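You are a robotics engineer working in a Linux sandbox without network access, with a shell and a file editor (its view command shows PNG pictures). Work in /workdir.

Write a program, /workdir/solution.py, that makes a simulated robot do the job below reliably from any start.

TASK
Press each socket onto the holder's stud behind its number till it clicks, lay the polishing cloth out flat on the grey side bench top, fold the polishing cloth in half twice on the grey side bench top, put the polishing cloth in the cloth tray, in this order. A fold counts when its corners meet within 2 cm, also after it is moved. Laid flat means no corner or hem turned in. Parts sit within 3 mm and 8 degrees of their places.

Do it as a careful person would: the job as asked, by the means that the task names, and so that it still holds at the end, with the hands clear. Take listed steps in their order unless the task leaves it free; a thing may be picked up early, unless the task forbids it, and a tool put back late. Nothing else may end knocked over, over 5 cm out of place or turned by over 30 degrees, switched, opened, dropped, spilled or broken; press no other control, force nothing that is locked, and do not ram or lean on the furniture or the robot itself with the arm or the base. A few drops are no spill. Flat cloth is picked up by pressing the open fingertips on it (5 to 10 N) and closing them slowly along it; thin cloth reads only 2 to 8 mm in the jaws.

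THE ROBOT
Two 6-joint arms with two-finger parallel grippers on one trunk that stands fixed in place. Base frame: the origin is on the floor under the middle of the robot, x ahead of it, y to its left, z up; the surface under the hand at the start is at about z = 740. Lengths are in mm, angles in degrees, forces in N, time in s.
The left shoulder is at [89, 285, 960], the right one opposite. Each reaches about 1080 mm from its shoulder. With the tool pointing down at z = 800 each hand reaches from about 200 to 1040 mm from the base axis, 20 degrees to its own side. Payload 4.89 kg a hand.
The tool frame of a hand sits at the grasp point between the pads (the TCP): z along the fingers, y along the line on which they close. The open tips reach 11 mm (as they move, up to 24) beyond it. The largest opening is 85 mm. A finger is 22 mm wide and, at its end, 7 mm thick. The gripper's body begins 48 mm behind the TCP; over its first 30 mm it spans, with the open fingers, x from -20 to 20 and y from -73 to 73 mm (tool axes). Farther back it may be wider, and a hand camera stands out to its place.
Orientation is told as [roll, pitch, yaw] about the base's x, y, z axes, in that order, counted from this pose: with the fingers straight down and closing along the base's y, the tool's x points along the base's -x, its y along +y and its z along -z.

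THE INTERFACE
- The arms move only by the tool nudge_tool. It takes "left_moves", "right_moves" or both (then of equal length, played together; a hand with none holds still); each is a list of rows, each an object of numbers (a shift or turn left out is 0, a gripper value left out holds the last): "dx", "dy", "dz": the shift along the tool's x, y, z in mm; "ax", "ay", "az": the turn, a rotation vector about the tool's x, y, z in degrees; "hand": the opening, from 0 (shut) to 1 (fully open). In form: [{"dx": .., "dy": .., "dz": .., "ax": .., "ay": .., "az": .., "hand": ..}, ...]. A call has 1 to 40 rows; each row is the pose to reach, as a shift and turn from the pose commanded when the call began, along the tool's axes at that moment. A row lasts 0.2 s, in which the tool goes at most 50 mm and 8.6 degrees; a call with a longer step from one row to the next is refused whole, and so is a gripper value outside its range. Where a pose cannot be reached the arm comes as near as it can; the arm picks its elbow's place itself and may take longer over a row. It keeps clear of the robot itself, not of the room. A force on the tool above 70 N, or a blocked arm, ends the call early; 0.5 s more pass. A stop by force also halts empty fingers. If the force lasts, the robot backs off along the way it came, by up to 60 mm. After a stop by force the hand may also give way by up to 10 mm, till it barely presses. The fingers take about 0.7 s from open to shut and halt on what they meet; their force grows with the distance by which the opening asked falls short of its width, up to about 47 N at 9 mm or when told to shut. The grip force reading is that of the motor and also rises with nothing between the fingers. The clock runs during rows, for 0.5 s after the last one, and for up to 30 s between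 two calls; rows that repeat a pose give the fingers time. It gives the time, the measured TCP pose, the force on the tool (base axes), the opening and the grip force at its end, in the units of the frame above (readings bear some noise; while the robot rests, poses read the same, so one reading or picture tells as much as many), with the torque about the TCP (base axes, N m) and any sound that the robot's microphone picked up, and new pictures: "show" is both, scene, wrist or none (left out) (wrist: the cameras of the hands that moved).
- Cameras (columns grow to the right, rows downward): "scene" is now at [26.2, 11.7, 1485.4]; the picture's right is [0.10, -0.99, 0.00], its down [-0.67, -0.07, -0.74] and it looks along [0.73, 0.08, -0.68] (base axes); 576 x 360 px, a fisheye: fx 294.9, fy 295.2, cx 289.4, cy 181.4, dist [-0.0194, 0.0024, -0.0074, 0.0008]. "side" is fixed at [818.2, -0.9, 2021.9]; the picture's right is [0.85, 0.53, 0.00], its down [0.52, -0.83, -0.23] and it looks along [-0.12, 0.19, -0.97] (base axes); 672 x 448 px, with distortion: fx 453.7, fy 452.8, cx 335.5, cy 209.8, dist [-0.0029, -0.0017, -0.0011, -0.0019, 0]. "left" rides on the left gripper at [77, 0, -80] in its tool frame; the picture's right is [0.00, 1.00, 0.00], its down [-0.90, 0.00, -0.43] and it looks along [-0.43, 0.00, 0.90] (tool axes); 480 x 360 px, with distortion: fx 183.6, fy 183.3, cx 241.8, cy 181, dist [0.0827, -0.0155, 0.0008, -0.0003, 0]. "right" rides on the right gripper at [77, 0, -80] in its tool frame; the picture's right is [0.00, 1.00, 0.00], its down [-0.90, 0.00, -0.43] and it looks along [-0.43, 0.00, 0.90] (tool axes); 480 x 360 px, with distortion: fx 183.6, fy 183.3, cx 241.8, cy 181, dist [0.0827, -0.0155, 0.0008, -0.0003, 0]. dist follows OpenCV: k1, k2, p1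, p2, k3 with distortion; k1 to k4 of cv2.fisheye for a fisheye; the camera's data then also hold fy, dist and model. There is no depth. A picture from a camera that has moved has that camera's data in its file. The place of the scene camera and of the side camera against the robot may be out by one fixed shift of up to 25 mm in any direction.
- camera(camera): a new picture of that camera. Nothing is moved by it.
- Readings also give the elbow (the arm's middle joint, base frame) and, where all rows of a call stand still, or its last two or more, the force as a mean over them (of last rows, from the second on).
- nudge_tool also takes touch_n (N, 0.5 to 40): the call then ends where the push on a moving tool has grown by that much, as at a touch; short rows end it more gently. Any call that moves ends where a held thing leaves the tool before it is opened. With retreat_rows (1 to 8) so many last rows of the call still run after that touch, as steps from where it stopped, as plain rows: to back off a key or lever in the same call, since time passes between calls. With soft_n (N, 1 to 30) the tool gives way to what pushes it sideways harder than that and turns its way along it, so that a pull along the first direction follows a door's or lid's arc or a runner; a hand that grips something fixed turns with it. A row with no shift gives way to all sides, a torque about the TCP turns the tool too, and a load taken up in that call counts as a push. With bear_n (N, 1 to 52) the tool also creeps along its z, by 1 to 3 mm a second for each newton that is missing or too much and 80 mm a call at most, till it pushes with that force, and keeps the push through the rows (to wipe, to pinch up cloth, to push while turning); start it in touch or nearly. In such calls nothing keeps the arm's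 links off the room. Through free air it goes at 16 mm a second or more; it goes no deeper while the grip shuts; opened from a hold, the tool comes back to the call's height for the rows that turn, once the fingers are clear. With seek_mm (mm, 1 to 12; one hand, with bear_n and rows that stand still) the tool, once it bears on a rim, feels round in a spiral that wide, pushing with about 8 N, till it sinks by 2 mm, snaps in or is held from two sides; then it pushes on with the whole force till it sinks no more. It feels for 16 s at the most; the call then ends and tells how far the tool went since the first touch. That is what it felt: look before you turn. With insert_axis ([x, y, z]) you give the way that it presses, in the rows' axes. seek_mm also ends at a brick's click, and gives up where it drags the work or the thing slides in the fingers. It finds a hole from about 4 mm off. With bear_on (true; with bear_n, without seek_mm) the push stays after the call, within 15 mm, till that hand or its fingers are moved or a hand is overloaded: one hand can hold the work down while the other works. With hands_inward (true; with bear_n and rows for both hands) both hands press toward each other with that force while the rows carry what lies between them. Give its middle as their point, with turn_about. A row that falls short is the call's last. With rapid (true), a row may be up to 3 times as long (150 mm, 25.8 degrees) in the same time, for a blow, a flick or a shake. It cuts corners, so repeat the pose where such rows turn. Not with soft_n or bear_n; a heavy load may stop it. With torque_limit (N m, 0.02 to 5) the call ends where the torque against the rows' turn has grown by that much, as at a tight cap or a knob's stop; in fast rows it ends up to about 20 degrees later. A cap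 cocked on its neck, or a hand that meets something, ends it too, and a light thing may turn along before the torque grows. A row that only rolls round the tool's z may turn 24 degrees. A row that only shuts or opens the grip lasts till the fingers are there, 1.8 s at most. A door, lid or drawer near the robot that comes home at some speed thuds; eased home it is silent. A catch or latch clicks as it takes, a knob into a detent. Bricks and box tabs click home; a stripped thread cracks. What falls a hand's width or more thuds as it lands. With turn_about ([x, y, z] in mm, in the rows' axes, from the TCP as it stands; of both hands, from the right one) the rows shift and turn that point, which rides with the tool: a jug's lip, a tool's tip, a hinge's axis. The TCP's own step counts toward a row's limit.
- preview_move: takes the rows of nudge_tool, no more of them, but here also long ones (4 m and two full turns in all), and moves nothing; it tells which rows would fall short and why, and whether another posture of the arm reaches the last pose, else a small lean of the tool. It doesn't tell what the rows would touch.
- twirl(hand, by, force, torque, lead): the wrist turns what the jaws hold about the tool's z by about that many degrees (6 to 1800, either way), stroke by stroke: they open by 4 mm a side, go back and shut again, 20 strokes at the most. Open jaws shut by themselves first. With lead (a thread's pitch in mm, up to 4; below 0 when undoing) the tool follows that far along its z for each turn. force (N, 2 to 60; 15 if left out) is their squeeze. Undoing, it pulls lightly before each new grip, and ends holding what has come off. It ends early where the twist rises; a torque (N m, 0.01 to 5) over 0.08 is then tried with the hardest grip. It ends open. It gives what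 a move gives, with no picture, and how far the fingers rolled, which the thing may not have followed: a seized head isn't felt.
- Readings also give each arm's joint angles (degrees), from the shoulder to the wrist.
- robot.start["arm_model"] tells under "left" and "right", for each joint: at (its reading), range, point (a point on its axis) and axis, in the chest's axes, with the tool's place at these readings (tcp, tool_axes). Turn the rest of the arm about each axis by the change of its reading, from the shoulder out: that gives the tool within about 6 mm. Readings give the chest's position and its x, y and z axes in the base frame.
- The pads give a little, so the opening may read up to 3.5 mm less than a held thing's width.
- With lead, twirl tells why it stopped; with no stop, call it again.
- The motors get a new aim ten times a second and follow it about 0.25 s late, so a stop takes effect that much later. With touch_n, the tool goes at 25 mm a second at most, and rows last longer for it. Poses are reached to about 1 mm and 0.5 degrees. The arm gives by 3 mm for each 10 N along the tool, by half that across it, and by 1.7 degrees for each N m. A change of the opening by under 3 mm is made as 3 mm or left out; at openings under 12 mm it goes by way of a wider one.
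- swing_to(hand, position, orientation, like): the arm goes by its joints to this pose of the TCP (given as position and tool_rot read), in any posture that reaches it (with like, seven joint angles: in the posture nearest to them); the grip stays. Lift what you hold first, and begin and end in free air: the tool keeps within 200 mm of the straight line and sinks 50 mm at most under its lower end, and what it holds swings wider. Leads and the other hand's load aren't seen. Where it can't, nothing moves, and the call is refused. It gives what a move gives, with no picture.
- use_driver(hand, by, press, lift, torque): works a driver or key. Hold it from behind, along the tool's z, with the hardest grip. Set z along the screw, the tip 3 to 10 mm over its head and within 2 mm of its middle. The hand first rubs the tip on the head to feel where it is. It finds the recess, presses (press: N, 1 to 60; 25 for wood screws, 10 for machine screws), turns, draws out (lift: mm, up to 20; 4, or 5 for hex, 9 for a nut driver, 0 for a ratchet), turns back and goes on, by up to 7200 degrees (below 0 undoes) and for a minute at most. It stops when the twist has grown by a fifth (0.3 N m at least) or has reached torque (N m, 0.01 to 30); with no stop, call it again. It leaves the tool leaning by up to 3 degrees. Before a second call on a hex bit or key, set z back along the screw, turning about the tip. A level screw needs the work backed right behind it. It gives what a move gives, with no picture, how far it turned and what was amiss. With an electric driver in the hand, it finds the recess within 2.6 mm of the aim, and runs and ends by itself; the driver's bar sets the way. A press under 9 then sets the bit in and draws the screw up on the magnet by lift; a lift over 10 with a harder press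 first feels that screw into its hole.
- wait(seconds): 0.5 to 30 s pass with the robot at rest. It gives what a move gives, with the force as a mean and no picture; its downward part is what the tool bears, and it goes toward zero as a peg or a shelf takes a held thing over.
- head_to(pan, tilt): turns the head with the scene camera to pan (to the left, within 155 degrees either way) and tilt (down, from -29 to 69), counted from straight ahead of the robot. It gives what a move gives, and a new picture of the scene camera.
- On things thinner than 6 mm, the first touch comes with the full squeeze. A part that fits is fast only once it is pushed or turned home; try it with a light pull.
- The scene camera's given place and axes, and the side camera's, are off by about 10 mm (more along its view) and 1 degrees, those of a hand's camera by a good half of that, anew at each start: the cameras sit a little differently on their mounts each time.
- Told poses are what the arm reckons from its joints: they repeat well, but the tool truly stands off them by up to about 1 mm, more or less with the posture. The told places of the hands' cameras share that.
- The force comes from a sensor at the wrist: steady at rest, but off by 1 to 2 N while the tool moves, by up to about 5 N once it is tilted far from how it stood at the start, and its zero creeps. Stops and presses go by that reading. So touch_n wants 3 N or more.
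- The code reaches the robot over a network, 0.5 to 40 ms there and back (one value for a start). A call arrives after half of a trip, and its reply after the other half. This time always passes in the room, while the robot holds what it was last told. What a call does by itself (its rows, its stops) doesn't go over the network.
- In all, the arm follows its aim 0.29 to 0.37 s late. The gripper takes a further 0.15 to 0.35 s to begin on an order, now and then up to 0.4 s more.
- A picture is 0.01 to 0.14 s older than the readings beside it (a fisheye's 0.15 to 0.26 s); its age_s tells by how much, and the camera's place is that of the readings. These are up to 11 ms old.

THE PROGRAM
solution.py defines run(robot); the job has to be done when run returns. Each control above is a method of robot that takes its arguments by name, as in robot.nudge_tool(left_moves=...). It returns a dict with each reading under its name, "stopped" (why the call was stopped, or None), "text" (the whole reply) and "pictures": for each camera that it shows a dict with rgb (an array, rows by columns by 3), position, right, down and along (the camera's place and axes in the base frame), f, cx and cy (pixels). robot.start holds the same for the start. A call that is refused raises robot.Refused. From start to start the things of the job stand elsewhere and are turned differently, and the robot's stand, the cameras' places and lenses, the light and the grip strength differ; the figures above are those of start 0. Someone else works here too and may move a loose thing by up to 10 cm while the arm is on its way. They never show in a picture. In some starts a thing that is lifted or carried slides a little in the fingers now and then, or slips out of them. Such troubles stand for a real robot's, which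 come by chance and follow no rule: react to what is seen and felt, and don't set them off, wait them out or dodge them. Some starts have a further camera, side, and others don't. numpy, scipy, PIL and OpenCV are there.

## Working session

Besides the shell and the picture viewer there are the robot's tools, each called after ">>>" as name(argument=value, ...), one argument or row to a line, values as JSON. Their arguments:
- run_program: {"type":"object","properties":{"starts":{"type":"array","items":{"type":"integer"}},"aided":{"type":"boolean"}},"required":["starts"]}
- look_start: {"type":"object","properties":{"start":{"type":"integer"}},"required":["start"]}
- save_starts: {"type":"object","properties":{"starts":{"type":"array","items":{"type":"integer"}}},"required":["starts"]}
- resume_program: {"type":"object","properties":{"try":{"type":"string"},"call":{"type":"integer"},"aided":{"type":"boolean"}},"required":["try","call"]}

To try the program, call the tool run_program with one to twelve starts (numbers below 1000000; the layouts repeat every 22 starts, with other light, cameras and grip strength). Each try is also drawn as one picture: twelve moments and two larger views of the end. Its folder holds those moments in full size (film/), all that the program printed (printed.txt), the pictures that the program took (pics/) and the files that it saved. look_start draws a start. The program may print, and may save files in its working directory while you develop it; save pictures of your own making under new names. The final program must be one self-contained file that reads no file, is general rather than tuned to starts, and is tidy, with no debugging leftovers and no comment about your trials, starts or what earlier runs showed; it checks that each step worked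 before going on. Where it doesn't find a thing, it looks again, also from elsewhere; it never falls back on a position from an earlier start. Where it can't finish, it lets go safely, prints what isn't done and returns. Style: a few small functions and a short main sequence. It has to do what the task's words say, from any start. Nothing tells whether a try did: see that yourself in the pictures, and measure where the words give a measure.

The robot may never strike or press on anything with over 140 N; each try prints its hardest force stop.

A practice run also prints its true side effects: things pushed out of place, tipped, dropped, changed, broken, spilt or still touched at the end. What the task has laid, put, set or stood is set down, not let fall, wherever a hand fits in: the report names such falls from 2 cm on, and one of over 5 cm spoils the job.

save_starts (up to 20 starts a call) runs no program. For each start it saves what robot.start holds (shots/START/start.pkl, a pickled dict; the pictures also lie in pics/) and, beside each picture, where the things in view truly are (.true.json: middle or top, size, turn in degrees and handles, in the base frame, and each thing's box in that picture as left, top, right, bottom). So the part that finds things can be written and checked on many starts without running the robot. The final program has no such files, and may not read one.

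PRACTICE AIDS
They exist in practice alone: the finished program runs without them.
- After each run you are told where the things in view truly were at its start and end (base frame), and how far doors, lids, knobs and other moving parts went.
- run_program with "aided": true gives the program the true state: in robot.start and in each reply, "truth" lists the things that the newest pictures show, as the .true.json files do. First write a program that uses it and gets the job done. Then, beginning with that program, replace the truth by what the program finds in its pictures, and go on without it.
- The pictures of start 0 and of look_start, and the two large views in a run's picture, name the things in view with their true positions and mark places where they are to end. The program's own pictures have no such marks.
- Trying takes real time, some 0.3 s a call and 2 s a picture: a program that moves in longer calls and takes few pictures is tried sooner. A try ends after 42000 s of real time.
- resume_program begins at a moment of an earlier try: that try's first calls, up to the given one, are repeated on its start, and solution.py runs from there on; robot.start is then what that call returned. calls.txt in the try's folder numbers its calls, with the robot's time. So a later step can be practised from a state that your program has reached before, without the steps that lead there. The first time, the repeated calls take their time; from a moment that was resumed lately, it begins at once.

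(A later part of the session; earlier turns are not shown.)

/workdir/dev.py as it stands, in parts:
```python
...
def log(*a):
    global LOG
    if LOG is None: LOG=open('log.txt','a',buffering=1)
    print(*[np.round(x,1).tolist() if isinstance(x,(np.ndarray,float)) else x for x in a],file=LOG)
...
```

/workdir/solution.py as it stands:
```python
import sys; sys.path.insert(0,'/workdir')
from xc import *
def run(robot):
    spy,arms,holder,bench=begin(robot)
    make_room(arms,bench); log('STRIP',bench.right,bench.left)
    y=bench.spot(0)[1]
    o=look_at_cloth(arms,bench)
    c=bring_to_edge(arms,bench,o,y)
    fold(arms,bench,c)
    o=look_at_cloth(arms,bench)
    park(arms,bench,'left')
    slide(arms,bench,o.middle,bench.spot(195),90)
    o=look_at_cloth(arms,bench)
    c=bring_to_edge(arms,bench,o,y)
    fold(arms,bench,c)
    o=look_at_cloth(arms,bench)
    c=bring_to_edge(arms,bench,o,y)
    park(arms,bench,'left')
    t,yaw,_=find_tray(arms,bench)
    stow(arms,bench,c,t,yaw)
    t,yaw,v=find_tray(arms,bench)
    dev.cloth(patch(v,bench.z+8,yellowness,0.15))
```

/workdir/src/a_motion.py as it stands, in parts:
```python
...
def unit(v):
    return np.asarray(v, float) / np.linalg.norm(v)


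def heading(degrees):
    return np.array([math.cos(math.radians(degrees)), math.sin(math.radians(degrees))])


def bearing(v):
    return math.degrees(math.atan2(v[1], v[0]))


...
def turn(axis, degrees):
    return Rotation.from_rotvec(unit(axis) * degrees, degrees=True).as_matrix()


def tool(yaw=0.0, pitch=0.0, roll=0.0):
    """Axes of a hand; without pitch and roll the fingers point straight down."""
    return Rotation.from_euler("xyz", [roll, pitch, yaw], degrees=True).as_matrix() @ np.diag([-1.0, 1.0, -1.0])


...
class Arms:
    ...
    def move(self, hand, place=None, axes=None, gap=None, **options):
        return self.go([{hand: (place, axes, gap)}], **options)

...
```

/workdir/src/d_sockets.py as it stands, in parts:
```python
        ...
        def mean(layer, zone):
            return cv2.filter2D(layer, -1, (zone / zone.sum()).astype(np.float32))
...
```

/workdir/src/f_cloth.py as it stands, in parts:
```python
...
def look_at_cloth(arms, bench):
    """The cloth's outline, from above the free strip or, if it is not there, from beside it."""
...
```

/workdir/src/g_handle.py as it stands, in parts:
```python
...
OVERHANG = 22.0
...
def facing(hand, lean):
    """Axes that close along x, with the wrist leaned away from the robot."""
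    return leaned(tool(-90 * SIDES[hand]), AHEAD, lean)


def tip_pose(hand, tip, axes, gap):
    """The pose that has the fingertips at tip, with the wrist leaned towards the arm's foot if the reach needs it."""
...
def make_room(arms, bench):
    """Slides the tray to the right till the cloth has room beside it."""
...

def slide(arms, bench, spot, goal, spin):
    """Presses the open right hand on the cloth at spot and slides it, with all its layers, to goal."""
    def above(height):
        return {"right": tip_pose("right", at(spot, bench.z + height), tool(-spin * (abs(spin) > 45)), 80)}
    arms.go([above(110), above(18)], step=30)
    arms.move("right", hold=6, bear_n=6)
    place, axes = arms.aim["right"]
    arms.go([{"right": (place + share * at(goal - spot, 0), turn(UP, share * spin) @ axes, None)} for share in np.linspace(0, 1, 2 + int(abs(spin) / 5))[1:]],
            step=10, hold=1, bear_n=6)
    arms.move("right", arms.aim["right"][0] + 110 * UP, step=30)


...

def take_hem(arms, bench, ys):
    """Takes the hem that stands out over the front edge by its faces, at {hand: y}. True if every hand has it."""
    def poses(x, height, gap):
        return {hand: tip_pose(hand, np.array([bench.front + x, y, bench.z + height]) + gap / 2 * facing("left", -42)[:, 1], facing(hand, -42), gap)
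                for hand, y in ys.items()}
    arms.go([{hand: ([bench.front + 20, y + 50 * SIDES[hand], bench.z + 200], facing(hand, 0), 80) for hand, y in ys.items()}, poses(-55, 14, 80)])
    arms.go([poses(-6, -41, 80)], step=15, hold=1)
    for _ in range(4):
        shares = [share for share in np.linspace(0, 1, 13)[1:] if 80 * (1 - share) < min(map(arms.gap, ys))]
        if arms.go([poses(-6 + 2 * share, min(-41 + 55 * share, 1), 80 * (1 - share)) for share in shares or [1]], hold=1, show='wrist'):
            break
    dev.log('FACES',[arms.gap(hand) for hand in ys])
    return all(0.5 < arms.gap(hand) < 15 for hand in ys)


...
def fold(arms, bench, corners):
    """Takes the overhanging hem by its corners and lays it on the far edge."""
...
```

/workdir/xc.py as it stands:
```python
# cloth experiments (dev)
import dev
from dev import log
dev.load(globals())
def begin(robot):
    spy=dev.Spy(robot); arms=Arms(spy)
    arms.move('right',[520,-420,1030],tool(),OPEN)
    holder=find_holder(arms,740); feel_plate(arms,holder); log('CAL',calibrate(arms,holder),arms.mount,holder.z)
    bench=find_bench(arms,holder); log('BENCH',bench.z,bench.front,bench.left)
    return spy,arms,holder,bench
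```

```bash
cd /workdir && sed -i 's/(strength > 0.006)/(strength > 0.012)/' src/f_cloth.py && cat f_cloth_old.py && cat runs/022_start4/solution.py && cat lg.py pk.py pz.py
```

```text
# ---------------------------------------------------------------- seeing the cloth

SIDE = 335.0


def yellowness(rgb):
    r, g, b = np.moveaxis(rgb, -1, 0)
    return (np.minimum(r, 1.3 * g) - b) / (r + g + b + 20)


class Outline:
    """The cloth's outline on the bench, one point a millimetre, anticlockwise."""

    def __init__(self, chart, mask):
        contour = max(cv2.findContours(mask, cv2.RETR_EXTERNAL, cv2.CHAIN_APPROX_NONE)[0], key=cv2.contourArea)
        ring = ndimage.gaussian_filter1d(chart.xy(contour[:, 0]), 1.5, axis=0, mode="wrap")
        if cv2.contourArea(ring.astype(np.float32), True) < 0:
            ring = ring[::-1]
        ring = np.vstack([ring, ring[:1]])
        run = np.concatenate([[0], np.cumsum(np.linalg.norm(np.diff(ring, axis=0), axis=1))])
        self.ring = np.column_stack([np.interp(np.arange(run[-1]), run, ring[:, i]) for i in range(2)])
        self.area = cv2.contourArea(self.ring.astype(np.float32))
        self.middle = self.ring.mean(0)

    def tips(self, reach=22, widest=135):
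        """Pointed places of the outline as (index, angle, outward direction)."""
        ahead, back = (np.roll(self.ring, shift, 0) - self.ring for shift in (-reach, reach))
        start = np.degrees(np.arctan2(ahead[:, 1], ahead[:, 0]))
        angle = (np.degrees(np.arctan2(back[:, 1], back[:, 0])) - start) % 360
        sharpest = ndimage.minimum_filter1d(angle, 2 * reach + 1, mode="wrap")
        return [(i, angle[i], -heading(start[i] + angle[i] / 2)) for i in np.flatnonzero((angle == sharpest) & (angle < widest))]

    def stretch(self, first, last):
        """The outline from one index on to another."""
        return np.roll(self.ring, -first, 0)[:(last - first) % len(self.ring) + 1]


def cloth_outline(view, middle, z):
    chart = Chart(middle, 380, z, 1.0)
    shade = yellowness(view.sample(chart.points))
    mask = cv2.morphologyEx((np.nan_to_num(shade) > 0.17).astype(np.uint8), cv2.MORPH_OPEN, np.ones((3, 3), np.uint8))
    return Outline(chart, mask)


def look_at_cloth(arms, bench):
    middle = bench.spread
    arms.go([{"left": (at(middle + [-8, 0], bench.z + 380), tool(), OPEN),
              "right": (at(middle + [-100, -330], bench.z + 300), tool(30), OPEN)}], hold=1)
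    view = View(arms.robot.camera(camera="left")["pictures"]["left"])
    return cloth_outline(view, middle, bench.z + 1)


# ---------------------------------------------------------------- handling the cloth

def pinch(arms, bench, grips, gap=50.0, lean=3.0, press=8.0):
    """Pinches at {hand: (spot, outward)}, closing along outward with the outer finger a little lower."""
    axes = {}
    for hand, (spot, outward) in grips.items():
        home = -45 if hand == "left" else 45
        yaw = home + wrap(bearing(outward) - 90 - home, 180)
        axes[hand] = turn(at(across(outward), 0), lean) @ tool(yaw)
    def poses(height, opening):
        return {hand: (at(spot, bench.z + height) - axes[hand][:, 2] * tip_reach(gap), axes[hand], opening) for hand, (spot, _) in grips.items()}
    arms.go([poses(110, gap)])
    arms.go([poses(8, gap)], step=30)
    arms.go([{hand: (None, None, gap) for hand in grips}], hold=5, bear_n=press)
    arms.go([{hand: (None, None, opening) for hand in grips} for opening in [*np.linspace(gap, 0, 6)[1:], 0]], bear_n=press)
    arms.go([{hand: (arms.aim[hand][0] + [0, 0, 50], None, 0) for hand in grips}], step=15, hold=1, show="wrist")
    return {hand: arms.gap(hand) > 0.5 for hand in grips}


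def hold_out(arms, bench):
    """Lifts the cloth by both hands, lines them up along y and draws it taut. Gives the span."""
    left, right = (arms.aim[hand][0][:2] for hand in HANDS)
    span = np.linalg.norm(left - right) - 10
    swing = 90 - bearing(left - right)
    start = {hand: arms.aim[hand][1] for hand in HANDS}
    legs = []
    for share in np.linspace(0, 1, 5):
        middle = (left + right) / 2 * (1 - share) + (bench.spread + [-60, 0]) * share
        half = heading(90 - swing * (1 - share)) * span / 2
        z = bench.z + 250 + 120 * share
        legs.append({hand: (at(middle + side * half, z), turn([0, 0, 1], swing * share) @ start[hand], 0) for hand, side in zip(HANDS, (1, -1))})
    arms.go(legs, step=35, hold=1)
    arms.go([{hand: (at(middle + [0, side * 215], z), None, 0) for hand, side in zip(HANDS, (1, -1))}], step=2.5, touch_n=3, show="scene")
    return arms.pose("left")[0][1] - arms.pose("right")[0][1]


def lay_down(arms, bench, span):
    """Draws the hanging cloth over the bench's front edge and lets it go."""
    def poses(x, height, gap=0):
        return {hand: ([bench.front + x, bench.spread[1] + side * span / 2, bench.z + height + tip_reach(0)], None, gap) for hand, side in zip(HANDS, (1, -1))}
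    arms.go([poses(-40, 330), poses(-40, 250)], step=30, hold=2, show="scene")
    arms.go([poses(50, 240), poses(260, 35), poses(320, 5)], step=20, show="both")
    arms.go([poses(320, 5, 50)], hold=1)
    arms.go([poses(320, 100, 50)], step=30)

import sys; sys.path.insert(0,'/workdir')
from xc import *
def run(robot):
    spy,arms,bench=begin(robot); f=bench.front
    c=corners(spy)[:,:2]
    far,near=(c[1]+c[2])/2,(c[0]+c[3])/2; yaw=bearing(far-near)
    relay(arms,bench,[c[1],c[2]],yaw,0)
    c=survey(arms,spy,bench)
    far,near=(c[1]+c[2])/2,(c[0]+c[3])/2; yaw=bearing(far-near)
    arms.go([{'left':(at(far+[-80,100],900),None,None),'right':(at(near+[0,-150],900),None,None)}])
    fold(arms,bench,[far,near],(16,16),yaw+90,(far+near)/2+heading(yaw+90)*110,80)
    c=survey(arms,spy,bench)
    far,near=(c[1]+c[2])/2,(c[0]+c[3])/2; yaw=bearing(far-near)
    r=(far+near)/2; l=r+heading(yaw+90)*165
    arms.go([{'left':(at(l+[0,60],950),tool(-90),44),'right':(at(r+[0,-60],950),tool(90),44)}])
    fold(arms,bench,[l,r],(14,24),yaw,(l+r)/2+heading(yaw)*100,80)
    c=survey(arms,spy,bench)
import sys,re,glob
for d in sorted(glob.glob('runs/'+sys.argv[1]+'*')):
    print(d)
    for l in open(d+'/log.txt'):
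        if len(sys.argv)>2 and not re.search(sys.argv[2],l): continue
        l=re.sub(r' ?\|? ?(left|right)_mean force: \[[^]]*\]|stops so far[^|]*|nudge_ | r\[[^]]*\]|show=\w+|; the commanded pose.*','',l.rstrip())
        print(l[:int(sys.argv[3]) if len(sys.argv)>3 else 200])
import sys,pickle,cv2,numpy as np,subprocess,os
fs=[]
os.makedirs('/tmp/pk',exist_ok=True)
for k,f in enumerate(sys.argv[3:]):
    p=pickle.load(open(f,'rb')); n=f'/tmp/pk/{f.split("/")[-2][9:]}_{os.path.basename(f)[1:-4]}.png'; cv2.imwrite(n,p['rgb'][:,:,::-1]); fs.append(n)
subprocess.run(['python3','/workdir/tile.py','/workdir/pics/a.png',sys.argv[1],sys.argv[2]]+fs)
# pz.py cols zoom r0 r1 c0 c1 files : crops of pkl pictures
import sys,pickle,cv2,numpy as np,os
cols,z=int(sys.argv[1]),float(sys.argv[2]); r0,r1,c0,c1=map(int,sys.argv[3:7]); ims=[]
for f in sys.argv[7:]:
    im=cv2.resize(pickle.load(open(f,'rb'))['rgb'][r0:r1,c0:c1,::-1],None,fx=z,fy=z,interpolation=cv2.INTER_CUBIC); cv2.putText(im,f.split('/')[-2][9:]+os.path.basename(f)[:-4],(4,16),0,0.5,(0,255,0),1); ims.append(im)
while len(ims)%cols: ims.append(np.zeros_like(ims[0]))
cv2.imwrite('/workdir/pics/a.png',np.vstack([np.hstack(ims[r:r+cols]) for r in range(0,len(ims),cols)]))
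```

>>> resume_program(
  try="022_start4",
  call=67,
  aided=true,
)

```text
start 4: the program crashed; ended at 306 s after 70 calls; force stops 0; side effects: sk tray was pushed out of place; picture: runs/033_start4/film.png
truly, at the start (base frame, mm): ten millimetre socket middle [620.0, 449.0, 763.0], turned -90.0 degrees; eleven millimetre socket middle [680.0, 425.0, 763.0], turned -53.0 degrees; twelve millimetre socket middle [620.0, 303.0, 763.0], turned -16.0 degrees; thirteen millimetre socket middle [680.0, 328.0, 763.0], turned 21.0 degrees; fourteen millimetre socket middle [680.0, 522.0, 763.0], turned 58.0 degrees; fifteen millimetre socket middle [620.0, 352.0, 763.0], turned 95.0 degrees; seventeen millimetre socket middle [680.0, 376.0, 763.0], turned 132.0 degrees; nineteen millimetre socket middle [620.0, 400.0, 763.0], turned 169.0 degrees; twenty-one millimetre socket middle [680.0, 473.0, 763.0], turned -154.0 degrees; twenty-two millimetre socket middle [620.0, 497.0, 763.0], turned -117.0 degrees; twenty-four millimetre socket middle [680.0, 279.0, 763.0], turned -80.0 degrees; polishing cloth middle [750.0, 8.0, 760.0], its own corners [[759.0, 138.0, 741.0], [740.0, 18.0, 741.0], [692.0, -115.0, 741.0], [739.0, -96.0, 752.0]], 20% lying open; grey side bench top top [863.0, 95.0, 740.0], turned -90.0 degrees; cloth tray inside top [718.0, -279.0, 744.0], turned -80.0 degrees; draining pan middle [650.0, 400.0, 746.0], turned -90.0 degrees; socket holder middle [820.0, 375.0, 751.0], turned -90.0 degrees
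truly, at the end (base frame, mm): ten millimetre socket middle [620.0, 449.0, 763.0], turned -90.0 degrees; eleven millimetre socket middle [680.0, 425.0, 763.0], turned -53.0 degrees; twelve millimetre socket middle [620.0, 303.0, 763.0], turned -16.0 degrees; thirteen millimetre socket middle [680.0, 328.0, 763.0], turned 21.0 degrees; fourteen millimetre socket middle [680.0, 522.0, 763.0], turned 58.0 degrees; fifteen millimetre socket middle [620.0, 352.0, 763.0], turned 95.0 degrees; seventeen millimetre socket middle [680.0, 376.0, 763.0], turned 132.0 degrees; nineteen millimetre socket middle [620.0, 400.0, 763.0], turned 169.0 degrees; twenty-one millimetre socket middle [680.0, 473.0, 763.0], turned -154.0 degrees; twenty-two millimetre socket middle [620.0, 497.0, 763.0], turned -117.0 degrees; twenty-four millimetre socket middle [680.0, 279.0, 763.0], turned -80.0 degrees; polishing cloth middle [651.0, 11.0, 737.0], its own corners [[521.0, 167.0, 686.0], [795.0, 180.0, 754.0], [825.0, -142.0, 741.0], [522.0, -167.0, 712.0]], 89% lying open; grey side bench top top [863.0, 95.0, 740.0], turned -90.0 degrees; cloth tray inside top [718.0, -356.0, 744.0], turned -80.0 degrees; cloth tray middle [718.0, -356.0, 757.0], turned -80.0 degrees
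Traceback (most recent call last):
  File "solution.py", line 9, in run
    fold(arms,bench,c)
    ~~~~^^^^^^^^^^^^^^
  File "/workdir/src/g_handle.py", line 116, in fold
    spots = {"left": corners[0, 1] - 16, "right": corners[1, 1] + 16}
                     ~~~~~~~^^^^^^
TypeError: 'NoneType' object is not subscriptable
```

```bash
cd /workdir && python3 lg.py 033 '.' 230 | cut -c1-230 | tail -75; ls runs/033_start4/*.pkl
```

```text
EDGE [204.5] [32.70000076293945] 8.183414
EDGE [204.5, 378.5, 388.5] [33.400001525878906, 19.0, 26.299999237060547] 8.637784
EDGE [205.0, 427.5, 479.5] [25.0, 15.199999809265137, 15.399999618530273] 6.6772275
EDGE [] [] 0.0
EDGE [204.0, 245.0, 404.0] [83.80000305175781, 26.299999237060547, 15.0] 0.0
EDGE [204.5, 239.0, 418.0] [82.0, 13.899999618530273, 23.600000381469727] 0.0
BENCH 739.9 529.8 248.3
#23 park t=222.2 (2s) L[619.5,345.0,1009.4] F[0.2,0.9,-0.4] g40.6/0
#24 look t=224.0 (3s) R[706.7,-334.8,1070.0] F[0.0,-0.1,-0.1] g85.0/0
#25 camera look t=None (1s) camera=right
TRAY [723.9, -322.9] [236.2, 235.4] 9.8
EDGE [] [] 0.0
ROOM -inf -357.5
#26 look t=225.2 (1s) R[706.5,-335.0,1070.0] F[-0.1,0.0,0.1] g85.0/0
#27 camera look t=None (1s) camera=right
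TRAY [723.9, -323.0] [236.1, 235.2] 9.7
#28 shift_tray t=227.2 (2s) R[743.3,-434.4,829.7] F[0.2,0.6,0.0] g32.0/0
#29 shift_tray t=229.6 (2s) R[743.3,-435.2,784.3] F[0.0,0.4,0.4] g32.0/0 touch_n=6
#30 shift_tray t=231.1 (2s) R[743.3,-435.2,784.2] F[0.0,0.2,0.1] g2.7/33
#31 shift_tray t=232.3 (2s) R[743.2,-469.3,785.1] F[0.1,0.1,0.0] g2.7/32
#32 shift_tray t=233.8 (2s) R[743.2,-469.3,785.1] F[0.4,0.4,0.2] g24.2/0
#33 shift_tray t=235.0 (1s) R[743.1,-469.2,855.3] F[0.1,-0.1,-0.1] g24.2/0
#34 look t=237.1 (3s) R[706.0,-335.0,1070.6] F[-0.1,0.0,0.2] g84.6/0
#35 camera look t=None (1s) camera=right
TRAY [724.2, -360.1] [236.0, 235.6] 9.7
STRIP -224.3 248.3
#36 park t=238.6 (1s) R[619.4,-299.5,1010.4] F[0.1,0.0,0.1] g41.0/0
#37 look t=241.4 (3s) L[665.9,1.1,1120.5] F[0.3,1.2,0.0] g85.0/0
#38 camera look t=None (1s) camera=left
OUTLINE 38 area 0.979 [[548.6, 210.0], [563.5, -125.4], [894.9, -117.0], [876.5, 213.8]] sides [335.7, 331.5, 331.3, 327.9] flaws [5.4, 5.0]
CORNERS [328, 325, 329, 335, 475, 456]
#39 park t=243.8 (3s) L[619.8,301.0,1009.7] F[-0.2,0.6,-0.2] g40.2/0
#40 slide t=247.9 (4s) R[609.9,45.0,770.5] F[-0.2,0.2,0.1] g80.7/0
#41 slide t=249.9 (5s) R[610.2,45.0,754.5] F[-0.4,-0.3,3.9] g80.7/1 bear_n=6
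#42 slide t=252.2 (10s) R[561.9,1.0,754.6] F[1.3,0.9,5.5] g80.0/2 bear_n=6
#43 slide t=253.7 (6s) R[562.3,0.8,861.8] F[0.2,0.3,-0.1] g79.2/0
#44 park t=255.9 (3s) R[620.0,-300.1,1008.5] F[0.1,0.6,-0.5] g40.6/0
#45 look t=258.4 (3s) L[665.9,1.1,1120.5] F[0.1,1.0,0.0] g85.0/0
#46 camera look t=None (1s) camera=left
    CLOTH [[518, 164, 712], [822, 179, 754], [851, -143, 741], [524, -166, 737]] 0.97 754.0
OUTLINE 46 area 0.950 [[517.5, 165.1], [513.0, -168.8], [855.0, -139.7], [822.0, 186.6]] sides [333.9, 343.3, 327.9, 305.3] flaws [5.9, 10.2]
CORNERS [307, 324, 328, 331, 454, 456]
#47 park t=260.8 (2s) L[619.6,301.5,1010.1] F[-0.2,0.1,-0.1] g39.8/0
#48 slide t=264.6 (4s) R[569.8,-3.4,767.7] F[-0.1,0.4,-0.1] g80.3/0
#49 slide t=266.6 (6s) R[570.0,-3.0,754.3] F[0.8,-0.2,7.5] g81.1/4 bear_n=6
#50 slide t=267.7 (4s) R[563.5,-1.2,754.4] F[2.1,-0.7,6.6] g81.1/3 bear_n=6
#51 slide t=269.1 (5s) R[562.0,-0.9,861.8] F[-0.2,0.3,-0.4] g80.3/0
#52 park t=271.5 (3s) R[617.2,-299.5,1007.9] F[-0.1,-0.2,-0.1] g40.6/0
#53 look t=274.0 (2s) L[665.8,0.9,1120.5] F[-0.1,1.3,-0.4] g85.0/0
#54 camera look t=None (1s) camera=left
    CLOTH [[519, 168, 709], [819, 178, 754], [846, -144, 741], [521, -166, 730]] 0.96 754.0
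OUTLINE 54 area 0.931 [[521.0, 168.0], [514.2, -167.6], [848.4, -140.4], [819.1, 185.1]] sides [335.7, 335.3, 326.8, 298.6] flaws [6.2, 9.6]
CORNERS [304, 323, 326, 335, 453, 456]
#55 park t=276.4 (2s) L[619.8,301.2,1010.2] F[0.1,0.6,0.0] g40.6/0
#56 slide t=280.2 (4s) R[570.8,-0.6,766.9] F[0.0,0.2,-0.1] g80.3/0
#57 slide t=283.2 (8s) R[571.1,-0.2,754.5] F[-1.7,-0.8,9.5] g80.3/4 bear_n=6
#58 slide t=284.8 (7s) R[561.2,0.3,754.7] F[0.5,-0.8,3.1] g80.3/1 bear_n=6
#59 slide t=285.9 (3s) R[561.0,0.2,823.9] F[0.1,0.0,-0.4] g80.0/0 stopped in row 3 (right hand): the held thing left the tool
#60 park t=288.1 (4s) R[619.6,-300.4,1010.4] F[-0.3,0.2,-0.2] g40.2/0
#61 look t=290.6 (3s) L[666.7,1.0,1120.2] F[0.0,0.6,-0.3] g85.0/0
#62 camera look t=None (1s) camera=left
    CLOTH [[518, 166, 697], [808, 179, 754], [837, -142, 741], [517, -164, 725]] 0.93 754.0
OUTLINE 62 area 0.889 [[523.3, 167.5], [520.6, -164.3], [840.0, -138.7], [808.9, 186.4]] sides [331.7, 320.4, 326.5, 286.2] flaws [4.0, 5.0]
CORNERS [296, 323, 321, 331, 446, 451]
#63 park t=293.0 (2s) L[619.3,300.7,1009.8] F[0.5,0.7,-0.2] g40.6/0
#64 slide t=296.8 (4s) R[576.4,0.6,770.3] F[0.1,0.1,0.2] g80.0/0
#65 slide t=298.9 (5s) R[576.5,0.6,755.0] F[-0.1,0.0,1.9] g80.0/0 bear_n=6
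#66 slide t=300.1 (5s) R[564.1,-0.4,754.5] F[2.0,0.3,5.4] g80.3/2 bear_n=6
#67 slide t=301.5 (5s) R[563.0,-0.2,862.1] F[0.4,0.3,-0.5] g80.0/0
#68 park t=303.8 (3s) R[620.0,-300.1,1007.7] F[0.0,0.4,-0.4] g40.2/0
#69 look t=306.4 (2s) L[667.4,0.7,1120.3] F[0.4,0.3,-0.4] g85.0/0
#70 camera look t=None (1s) camera=left
    CLOTH [[521, 167, 686], [795, 180, 754], [825, -142, 741], [522, -167, 712]] 0.89 754.0
OUTLINE 70 area 0.853 [[522.7, 168.4], [524.1, -166.4], [828.5, -138.2], [795.4, 186.9]] sides [334.8, 305.7, 326.8, 273.4] flaws [3.1, 4.9]
CORNERS [283, 324, 305, 335, 437, 444]
runs/033_start4/p003_left.pkl
runs/033_start4/p008_left.pkl
runs/033_start4/p010_left.pkl
runs/033_start4/p012_left.pkl
runs/033_start4/p014_left.pkl
runs/033_start4/p016_left.pkl
runs/033_start4/p018_left.pkl
runs/033_start4/p020_left.pkl
runs/033_start4/p022_left.pkl
runs/033_start4/p025_right.pkl
runs/033_start4/p027_right.pkl
runs/033_start4/p035_right.pkl
runs/033_start4/p038_left.pkl
runs/033_start4/p046_left.pkl
runs/033_start4/p054_left.pkl
runs/033_start4/p062_left.pkl
runs/033_start4/p070_left.pkl
```

View /workdir/runs/033_start4/film.png

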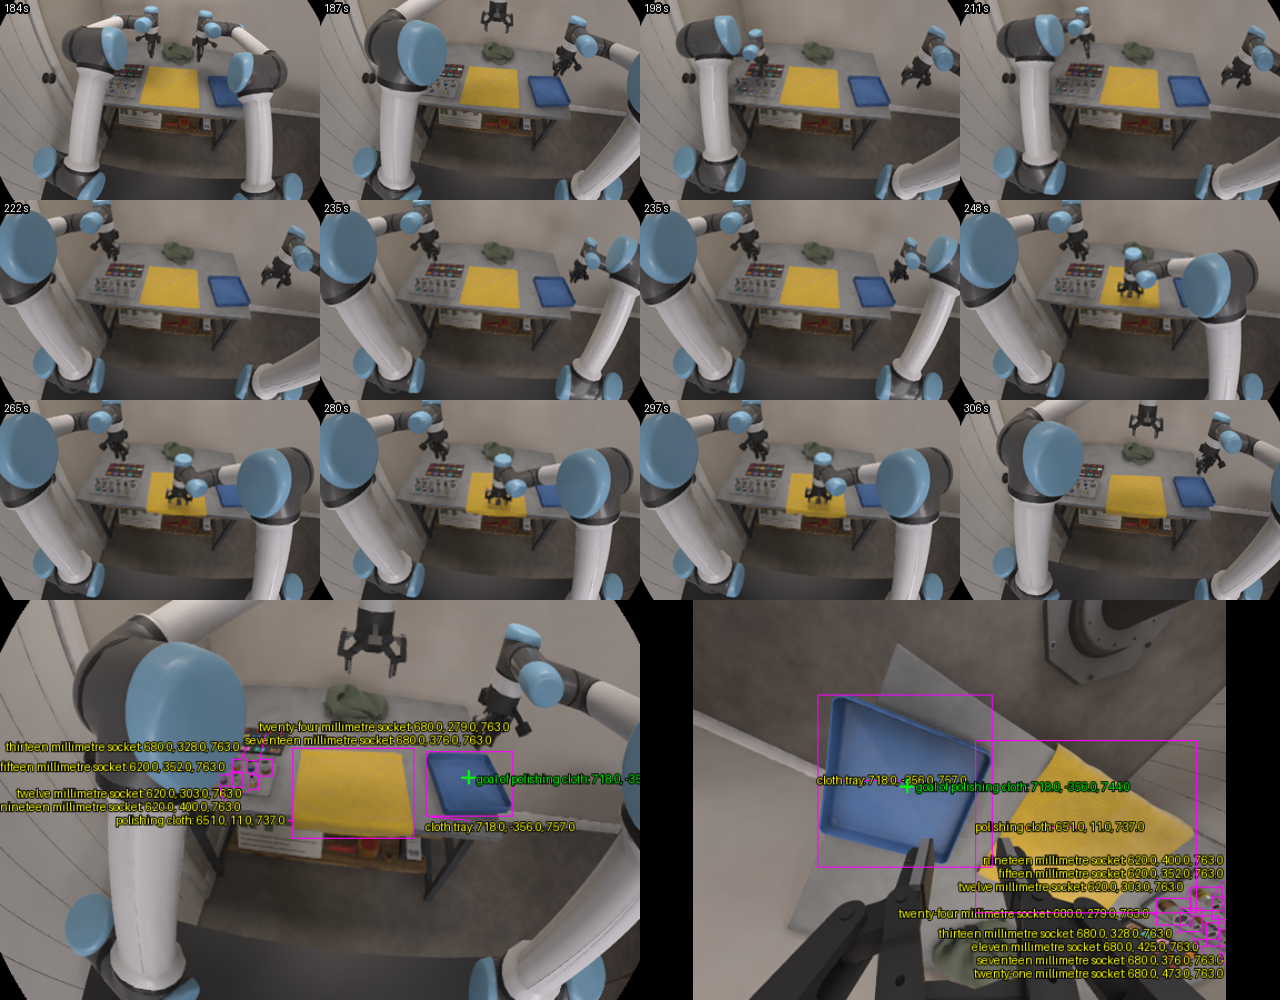

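```bash
cd /workdir && python3 - <<'E'
import re
s=open('src/g_handle.py').read()
a=s.index('def slide('); b=s.index('def take_hem(')
s=s[:a]+'''def slide(arms, bench, spots, shift, spin):
    """Presses on the cloth at {hand: spot} and slides it, with all its layers, turning it about the spots' middle."""
    middle = np.mean(list(spots.values()), 0)
    def poses(share, height):
        part = turn(UP, share * spin)
        return {hand: tip_pose(hand, at(middle + min(2 * share, 1) * shift, bench.z + height) + part @ at(spot - middle, 0), part @ facing(hand, 0), 15)
                for hand, spot in spots.items()}
    arms.go([poses(0, 110), poses(0, 12)], step=30)
    arms.go([{hand: (None, None, 15) for hand in spots}], hold=5, bear_n=5)
    arms.go([poses(share, 2) for share in np.linspace(0, 1, 3 + int(abs(spin) / 4))[1:]], step=10, hold=1, bear_n=5)
    for _ in range(3):
        if arms.go([poses(1, 110)], step=30):
            break


def bring_to_edge(arms, bench, outline, y):
    """Slides the cloth till its near hem stands out squarely over the front edge, its middle at y. Gives its corners."""
    corners = outline.corners()
    near, yaw = corners[:2].mean(0), bearing(corners[0] - corners[1]) - 90
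    spots = {hand: corner + 48 * heading(yaw) - 22 * SIDES[hand] * heading(yaw + 90) for hand, corner in zip(HANDS, corners)}
    slide(arms, bench, spots, (bench.front - OVERHANG + 48, y) - near - 48 * heading(yaw), -yaw)
    return (corners - near) @ turn(UP, -yaw)[:2, :2].T + (bench.front - OVERHANG, y)


def turn_round(arms, bench, outline):
    """Turns the once folded cloth by a quarter, so that one of its ends faces the robot."""
    corners = outline.corners()
    left, right = corners[[0, 3]].mean(0), corners[[1, 2]].mean(0)
    inward = 25 * unit(right - left)
    slide(arms, bench, {"left": left + inward, "right": right - inward}, bench.spot(190) - (left + right) / 2, -bearing(left - right))


'''+s[b:]
open('src/g_handle.py','w').write(s)
E
cat > solution.py <<'E'
import sys; sys.path.insert(0,'/workdir')
from xc import *
def run(robot):
    spy,arms,holder,bench=begin(robot)
    arms.move('left',[bench.front-40,0,bench.z+60],tool(-90),0)
    arms.move('left',[bench.front-30,0,bench.z+12],tool(-90),0,hold=1)
    arms.move('left',[bench.front+10,0,bench.z+12],step=1.5,touch_n=4)
    arms.move('left',[bench.front-30,0,bench.z+100])
    make_room(arms,bench); log('STRIP',bench.right,bench.left)
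    y=bench.spot(0)[1]
    o=look_at_cloth(arms,bench)
    c=bring_to_edge(arms,bench,o,y); log('EXPECT',c)
    o=look_at_cloth(arms,bench)
    fold(arms,bench,c)
    o=look_at_cloth(arms,bench)
    turn_round(arms,bench,o)
    o=look_at_cloth(arms,bench)
    c=bring_to_edge(arms,bench,o,y); log('EXPECT',c)
    o=look_at_cloth(arms,bench)
    fold(arms,bench,c)
    o=look_at_cloth(arms,bench)
E
```

```text
(no output)
```

>>> resume_program(
  try="022_start4",
  call=67,
  aided=true,
)

```text
start 4: the program ran to its end; ended at 369 s after 91 calls; force stops 0; side effects: sk tray was pushed out of place; picture: runs/034_start4/film.png
truly, at the start (base frame, mm): ten millimetre socket middle [620.0, 449.0, 763.0], turned -90.0 degrees; eleven millimetre socket middle [680.0, 425.0, 763.0], turned -53.0 degrees; twelve millimetre socket middle [620.0, 303.0, 763.0], turned -16.0 degrees; thirteen millimetre socket middle [680.0, 328.0, 763.0], turned 21.0 degrees; fourteen millimetre socket middle [680.0, 522.0, 763.0], turned 58.0 degrees; fifteen millimetre socket middle [620.0, 352.0, 763.0], turned 95.0 degrees; seventeen millimetre socket middle [680.0, 376.0, 763.0], turned 132.0 degrees; nineteen millimetre socket middle [620.0, 400.0, 763.0], turned 169.0 degrees; twenty-one millimetre socket middle [680.0, 473.0, 763.0], turned -154.0 degrees; twenty-two millimetre socket middle [620.0, 497.0, 763.0], turned -117.0 degrees; twenty-four millimetre socket middle [680.0, 279.0, 763.0], turned -80.0 degrees; polishing cloth middle [750.0, 8.0, 760.0], its own corners [[759.0, 138.0, 741.0], [740.0, 18.0, 741.0], [692.0, -115.0, 741.0], [739.0, -96.0, 752.0]], 20% lying open; grey side bench top top [863.0, 95.0, 740.0], turned -90.0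 degrees; cloth tray inside top [718.0, -279.0, 744.0], turned -80.0 degrees; draining pan middle [650.0, 400.0, 746.0], turned -90.0 degrees; socket holder middle [820.0, 375.0, 751.0], turned -90.0 degrees
truly, at the end (base frame, mm): ten millimetre socket middle [620.0, 449.0, 763.0], turned -90.0 degrees; eleven millimetre socket middle [680.0, 425.0, 763.0], turned -53.0 degrees; twelve millimetre socket middle [620.0, 303.0, 763.0], turned -16.0 degrees; thirteen millimetre socket middle [680.0, 328.0, 763.0], turned 21.0 degrees; fourteen millimetre socket middle [680.0, 522.0, 763.0], turned 58.0 degrees; fifteen millimetre socket middle [620.0, 352.0, 763.0], turned 95.0 degrees; seventeen millimetre socket middle [680.0, 376.0, 763.0], turned 132.0 degrees; nineteen millimetre socket middle [620.0, 400.0, 763.0], turned 169.0 degrees; twenty-one millimetre socket middle [680.0, 473.0, 763.0], turned -154.0 degrees; twenty-two millimetre socket middle [620.0, 497.0, 763.0], turned -117.0 degrees; twenty-four millimetre socket middle [680.0, 279.0, 763.0], turned -80.0 degrees; polishing cloth middle [658.0, -4.0, 744.0], its own corners [[742.0, -85.0, 747.0], [742.0, -81.0, 744.0], [728.0, -82.0, 754.0], [732.0, -85.0, 746.0]], 27% lying open; grey side bench top top [863.0, 95.0, 740.0], turned -90.0 degrees; cloth tray inside top [719.0, -356.0, 744.0], turned -80.0 degrees; cloth tray middle [719.0, -356.0, 757.0], turned -80.0 degrees
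```

```bash
cd /workdir && python3 lg.py 034 '.' 230 | cut -c1-230 | sed -n '/BENCH/,$p' | grep -v 'park\|camera look\|shift_tray\| look t'; ls runs/034_start4/*.pkl | tr '\n' ' '
```

```text
BENCH 739.8 529.2 248.3
#23  t=223.2 (4s) L[487.5,0.8,799.2] F[0.2,0.3,-0.8] g0.0/30
#24  t=224.4 (2s) L[498.0,0.8,751.1] F[0.0,0.7,-0.1] g0.0/30
#25  t=228.2 (5s) L[517.0,0.5,751.1] F[-0.7,-0.1,0.3] g0.0/29 touch_n=4 stopped in row 16 (left hand): the force on the tool changed by as much as was asked
#26  t=229.4 (2s) L[499.2,0.3,839.3] F[0.3,0.0,-0.6] g0.0/30
TRAY [723.6, -322.9] [236.0, 235.1] 9.7
EDGE [] [] 0.0
ROOM -inf -357.3
TRAY [723.6, -323.0] [236.2, 235.1] 9.7
TRAY [725.5, -360.1] [236.5, 235.5] 9.6
TRAY [725.1, -360.6] [236.1, 235.3] 9.7
STRIP -224.9 248.3
OUTLINE 44 area 0.981 [[548.6, 210.5], [563.2, -125.6], [895.1, -116.8], [876.4, 213.8]] sides [336.4, 332.0, 331.1, 327.8] flaws [5.2, 4.9]
CORNERS [328, 325, 329, 335, 475, 456]
#45 slide t=256.4 (4s) L[597.4,191.1,775.4] F[-0.1,0.8,-0.2] g15.6/0 R[609.2,-100.8,775.7] F[-0.2,0.1,0.1] g14.8/0
#46 slide t=258.2 (4s) L[597.4,191.2,765.2] F[-0.2,1.4,3.4] g15.6/0 R[609.6,-100.6,766.3] F[-0.7,0.0,4.4] g14.8/0 bear_n=5
#47 slide t=260.7 (9s) L[554.7,146.4,765.4] F[-1.3,1.2,5.4] g15.6/0 R[555.2,-146.8,766.3] F[1.6,0.6,4.5] g14.8/0 bear_n=5
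#48 slide t=262.3 (5s) L[554.9,146.5,871.2] F[0.6,0.3,-0.6] g15.6/0 R[555.0,-147.0,871.1] F[0.1,-0.1,-0.4] g14.8/0
EXPECT [[507.2, 168.2], [507.2, -168.2], [839.1, -173.9], [834.9, 157.2]]
    CLOTH [[519, 168, 724], [834, 156, 754], [841, -171, 741], [516, -167, 727]] 0.98 754.0
OUTLINE 51 area 0.961 [[517.1, 167.0], [511.8, -169.5], [842.8, -168.7], [833.2, 164.4]] sides [336.4, 330.9, 333.3, 316.1] flaws [4.0, 8.0]
CORNERS [317, 327, 325, 335, 468, 454]
#52 take_hem t=272.3 (4s) L[496.2,151.9,787.2] F[-1.0,0.2,-1.7] g80.0/0 R[495.3,-151.9,787.4] F[0.3,0.9,-0.3] g79.6/0
#53 take_hem t=274.1 (2s) L[545.6,151.4,731.2] F[-1.8,0.5,-1.3] g80.0/0 R[544.8,-152.0,731.7] F[0.2,1.3,-0.3] g79.6/0
#54 take_hem t=278.0 (17s) L[510.7,151.9,760.7] F[0.9,0.3,10.3] g1.6/37 R[508.6,-152.4,756.0] F[0.1,1.4,-0.5] g1.6/36 
    CLOTH [[510, 166, 762], [827, 143, 754], [812, -182, 741], [506, -167, 758]] 0.97 762.0
FACES [1.6, 1.6]
#55 fold t=280.7 (15s) L[409.7,152.5,779.3] F[-1.2,0.3,-1.8] g1.6/36 R[408.7,-151.7,779.9] F[0.5,1.2,-1.0] g1.6/37 
    CLOTH [[409, 167, 781], [723, 155, 754], [723, -170, 741], [406, -166, 782]] 0.98 783.0
#56 fold t=284.5 (24s) L[590.3,152.2,876.1] F[-0.4,0.5,-0.6] g1.6/37 R[590.1,-152.4,875.7] F[-0.2,0.4,-0.1] g1.6/36
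    CLOTH [[591, 167, 879], [723, 155, 754], [723, -170, 741], [589, -166, 879]] 0.57 881.0
BORDER [0.5, 2.0, 2.0, 2.0, 1.5, 1.0, 1.0, 5.5, -14.0] 7
BORDER [6.5, 6.5, 5.0, 4.0, 4.5, 5.0] 6
AIM [[726.4, 162.2], [730.6, -168.9]] 26.6 701.9 -3.3 329.9
#59 fold t=289.5 (33s) L[711.8,148.3,772.8] F[1.2,1.4,0.5] g1.6/37 R[711.1,-156.0,771.8] F[-0.6,-0.8,0.1] g1.6/36 
    CLOTH [[713, 163, 775], [722, 155, 754], [727, -169, 741], [713, -170, 776]] 0.51 777.0
#60 fold t=291.1 (9s) L[717.1,147.9,777.7] F[1.1,1.4,0.3] g21.4/0 R[716.4,-156.3,777.2] F[-0.9,-0.4,-0.3] g21.4/0 
    CLOTH [[721, 158, 773], [726, 158, 750], [727, -170, 741], [719, -159, 775]] 0.49 775.0
#61 fold t=293.8 (7s) L[701.8,148.3,890.7] F[0.0,-0.1,-0.6] g21.4/0 R[701.3,-156.1,890.4] F[0.2,0.2,-0.2] g21.4/0
    CLOTH [[733, 163, 753], [727, 160, 749], [728, -170, 741], [730, -167, 758]] 0.49 758.0
OUTLINE 64 area 0.500 [[563.8, 164.6], [565.0, -173.8], [729.2, -173.3], [731.4, 162.5]] sides [338.4, 164.2, 335.8, 167.6] flaws [5.7, 2.7]
CORNERS [8, 330, 17, 330, 333, 327]
#65 slide t=303.3 (5s) L[647.9,137.9,772.8] F[0.4,0.4,0.1] g14.8/0 R[646.3,-148.4,772.9] F[-0.1,0.6,0.1] g14.8/0
#66 slide t=305.1 (8s) L[648.0,137.7,766.1] F[0.4,1.3,6.3] g14.8/0 R[646.7,-148.9,767.5] F[-0.7,0.2,4.7] g14.8/0 bear_n=5
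#67 slide t=313.2 (40s) L[863.3,0.3,766.1] F[0.2,2.5,5.6] g14.8/0 R[575.8,-0.5,767.4] F[-0.2,-1.1,4.1] g14.8/0 bear_n=5
#68 slide t=314.6 (5s) L[861.5,-0.0,870.3] F[0.5,0.5,-0.7] g14.8/0 R[574.9,-0.8,871.2] F[-0.2,0.4,-0.2] g14.8/0
    CLOTH [[890, -83, 752], [887, -78, 748], [556, -85, 741], [558, -86, 756]] 0.52 756.0
OUTLINE 71 area 0.497 [[549.5, 77.3], [553.5, -86.7], [888.1, -82.6], [888.7, 83.7]] sides [164.0, 334.7, 166.3, 339.2] flaws [4.0, 1.9]
CORNERS [7, 331, 15, 332, 334, 329]
#72 slide t=326.4 (5s) L[597.4,57.6,773.1] F[0.2,0.8,0.5] g14.8/0 R[599.7,-63.5,772.6] F[-0.1,0.1,0.4] g14.8/0
#73 slide t=328.2 (9s) L[597.7,57.3,765.5] F[-0.5,1.3,8.3] g14.8/0 R[599.4,-63.5,767.4] F[-0.8,-0.4,5.8] g14.8/0 bear_n=5
#74 slide t=330.3 (13s) L[555.4,60.1,765.8] F[1.3,0.4,3.9] g14.8/0 R[557.3,-59.9,767.5] F[1.5,-0.3,5.6] g14.8/0 bear_n=5
#75 slide t=331.7 (6s) L[554.3,60.2,871.4] F[0.7,0.9,-0.8] g14.8/0 R[553.5,-60.2,871.0] F[0.1,0.5,-0.4] g14.8/0
EXPECT [[507.2, 82.0], [507.2, -82.0], [841.9, -86.0], [846.5, 80.3]]
    CLOTH [[848, -78, 754], [846, -73, 749], [516, -81, 732], [513, -84, 745]] 0.51 754.0
OUTLINE 78 area 0.497 [[510.6, 80.7], [510.6, -83.2], [846.7, -78.5], [844.9, 88.7]] sides [163.9, 336.2, 167.3, 334.4] flaws [4.3, 2.3]
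CORNERS [7, 331, 14, 335, 333, 333]
#79 take_hem t=341.6 (4s) L[495.4,66.5,787.8] F[-0.9,0.8,-1.4] g80.0/0 R[494.6,-65.7,787.5] F[0.4,1.4,0.1] g79.6/0
#80 take_hem t=343.4 (3s) L[544.1,66.6,731.5] F[-1.5,0.3,-1.5] g80.0/0 R[543.5,-66.1,731.8] F[-0.1,1.1,-0.4] g79.6/0
#81 take_hem t=346.7 (19s) L[509.6,66.3,761.7] F[1.9,1.0,9.0] g3.5/36 R[508.8,-66.4,759.5] F[3.0,1.0,7.8] g4.3/24 
    CLOTH [[839, -81, 754], [837, -76, 749], [514, -81, 751], [512, -84, 756]] 0.52 761.0
FACES [3.5, 4.3]
#82 fold t=349.4 (21s) L[408.6,66.8,779.8] F[-0.8,0.6,-1.9] g2.3/37 R[407.9,-66.1,779.9] F[0.4,1.1,-0.7] g2.3/37 
    CLOTH [[731, -84, 754], [730, -79, 749], [413, -81, 772], [411, -84, 776]] 0.49 780.0
#83 fold t=353.2 (28s) L[589.8,66.5,876.1] F[0.1,0.3,-0.3] g2.3/36 R[588.9,-66.5,875.6] F[-0.1,0.2,0.2] g2.3/37
    CLOTH [[732, -84, 754], [730, -79, 749], [588, -81, 866], [589, -84, 868]] 0.3 874.0
BORDER [-0.5, -1.0, -1.5, -1.5, -1.0, -1.0, 0.0, 0.5, 0.0] 9
BORDER [2.5, 2.0, 2.5, 2.5, 2.5, 2.5] 6
AIM [[735.5, 82.8], [730.9, -83.5]] 29.0 704.2 -0.3 337.0
#86 fold t=358.2 (29s) L[712.9,65.7,772.5] F[1.2,1.5,0.8] g2.3/37 R[712.7,-67.4,773.6] F[-2.0,-0.2,5.0] g2.3/36 
    CLOTH [[735, -86, 753], [734, -80, 749], [708, -82, 765], [710, -85, 767]] 0.27 771.0
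#87 fold t=359.8 (11s) L[718.3,65.4,777.0] F[0.8,1.0,0.1] g22.2/0 R[717.6,-66.8,776.7] F[-0.5,-0.8,-0.2] g21.4/0 
    CLOTH [[742, -84, 751], [741, -80, 747], [714, -77, 774], [724, -82, 767]] 0.27 774.0
#88 fold t=363.4 (8s) L[703.6,65.6,890.7] F[0.2,0.7,0.0] g22.2/0 R[703.7,-66.7,890.0] F[0.1,0.2,-0.2] g21.4/0
    CLOTH [[742, -85, 747], [742, -81, 744], [728, -82, 754], [732, -85, 746]] 0.27 758.0
OUTLINE 91 area 0.249 [[573.9, 84.5], [574.9, -84.6], [740.6, -85.9], [741.4, 81.0]] sides [169.1, 165.7, 167.0, 167.5] flaws [1.8, 1.8]
CORNERS [5, 17, 9, 10, 16, 11]
runs/034_start4/p003_left.pkl runs/034_start4/p008_left.pkl runs/034_start4/p010_left.pkl runs/034_start4/p012_left.pkl runs/034_start4/p014_left.pkl runs/034_start4/p016_left.pkl runs/034_start4/p018_left.pkl runs/034_start4/p020_left.pkl runs/034_start4/p022_left.pkl runs/034_start4/p029_right.pkl runs/034_start4/p031_right.pkl runs/034_start4/p039_right.pkl runs/034_start4/p041_right.pkl runs/034_start4/p044_left.pkl runs/034_start4/p051_left.pkl runs/034_start4/p054_left.pkl runs/034_start4/p054_right.pkl runs/034_start4/p055_left.pkl runs/034_start4/p055_right.pkl runs/034_start4/p058_left.pkl runs/034_start4/p059_left.pkl runs/034_start4/p059_right.pkl runs/034_start4/p060_left.pkl runs/034_start4/p060_right.pkl runs/034_start4/p064_left.pkl runs/034_start4/p071_left.pkl runs/034_start4/p078_left.pkl runs/034_start4/p081_left.pkl runs/034_start4/p081_right.pkl runs/034_start4/p082_left.pkl runs/034_start4/p082_right.pkl runs/034_start4/p085_left.pkl runs/034_start4/p086_left.pkl runs/034_start4/p086_right.pkl runs/034_start4/p087_left.pkl runs/034_start4/p087_right.pkl runs/034_start4/p091_left.pkl 
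```

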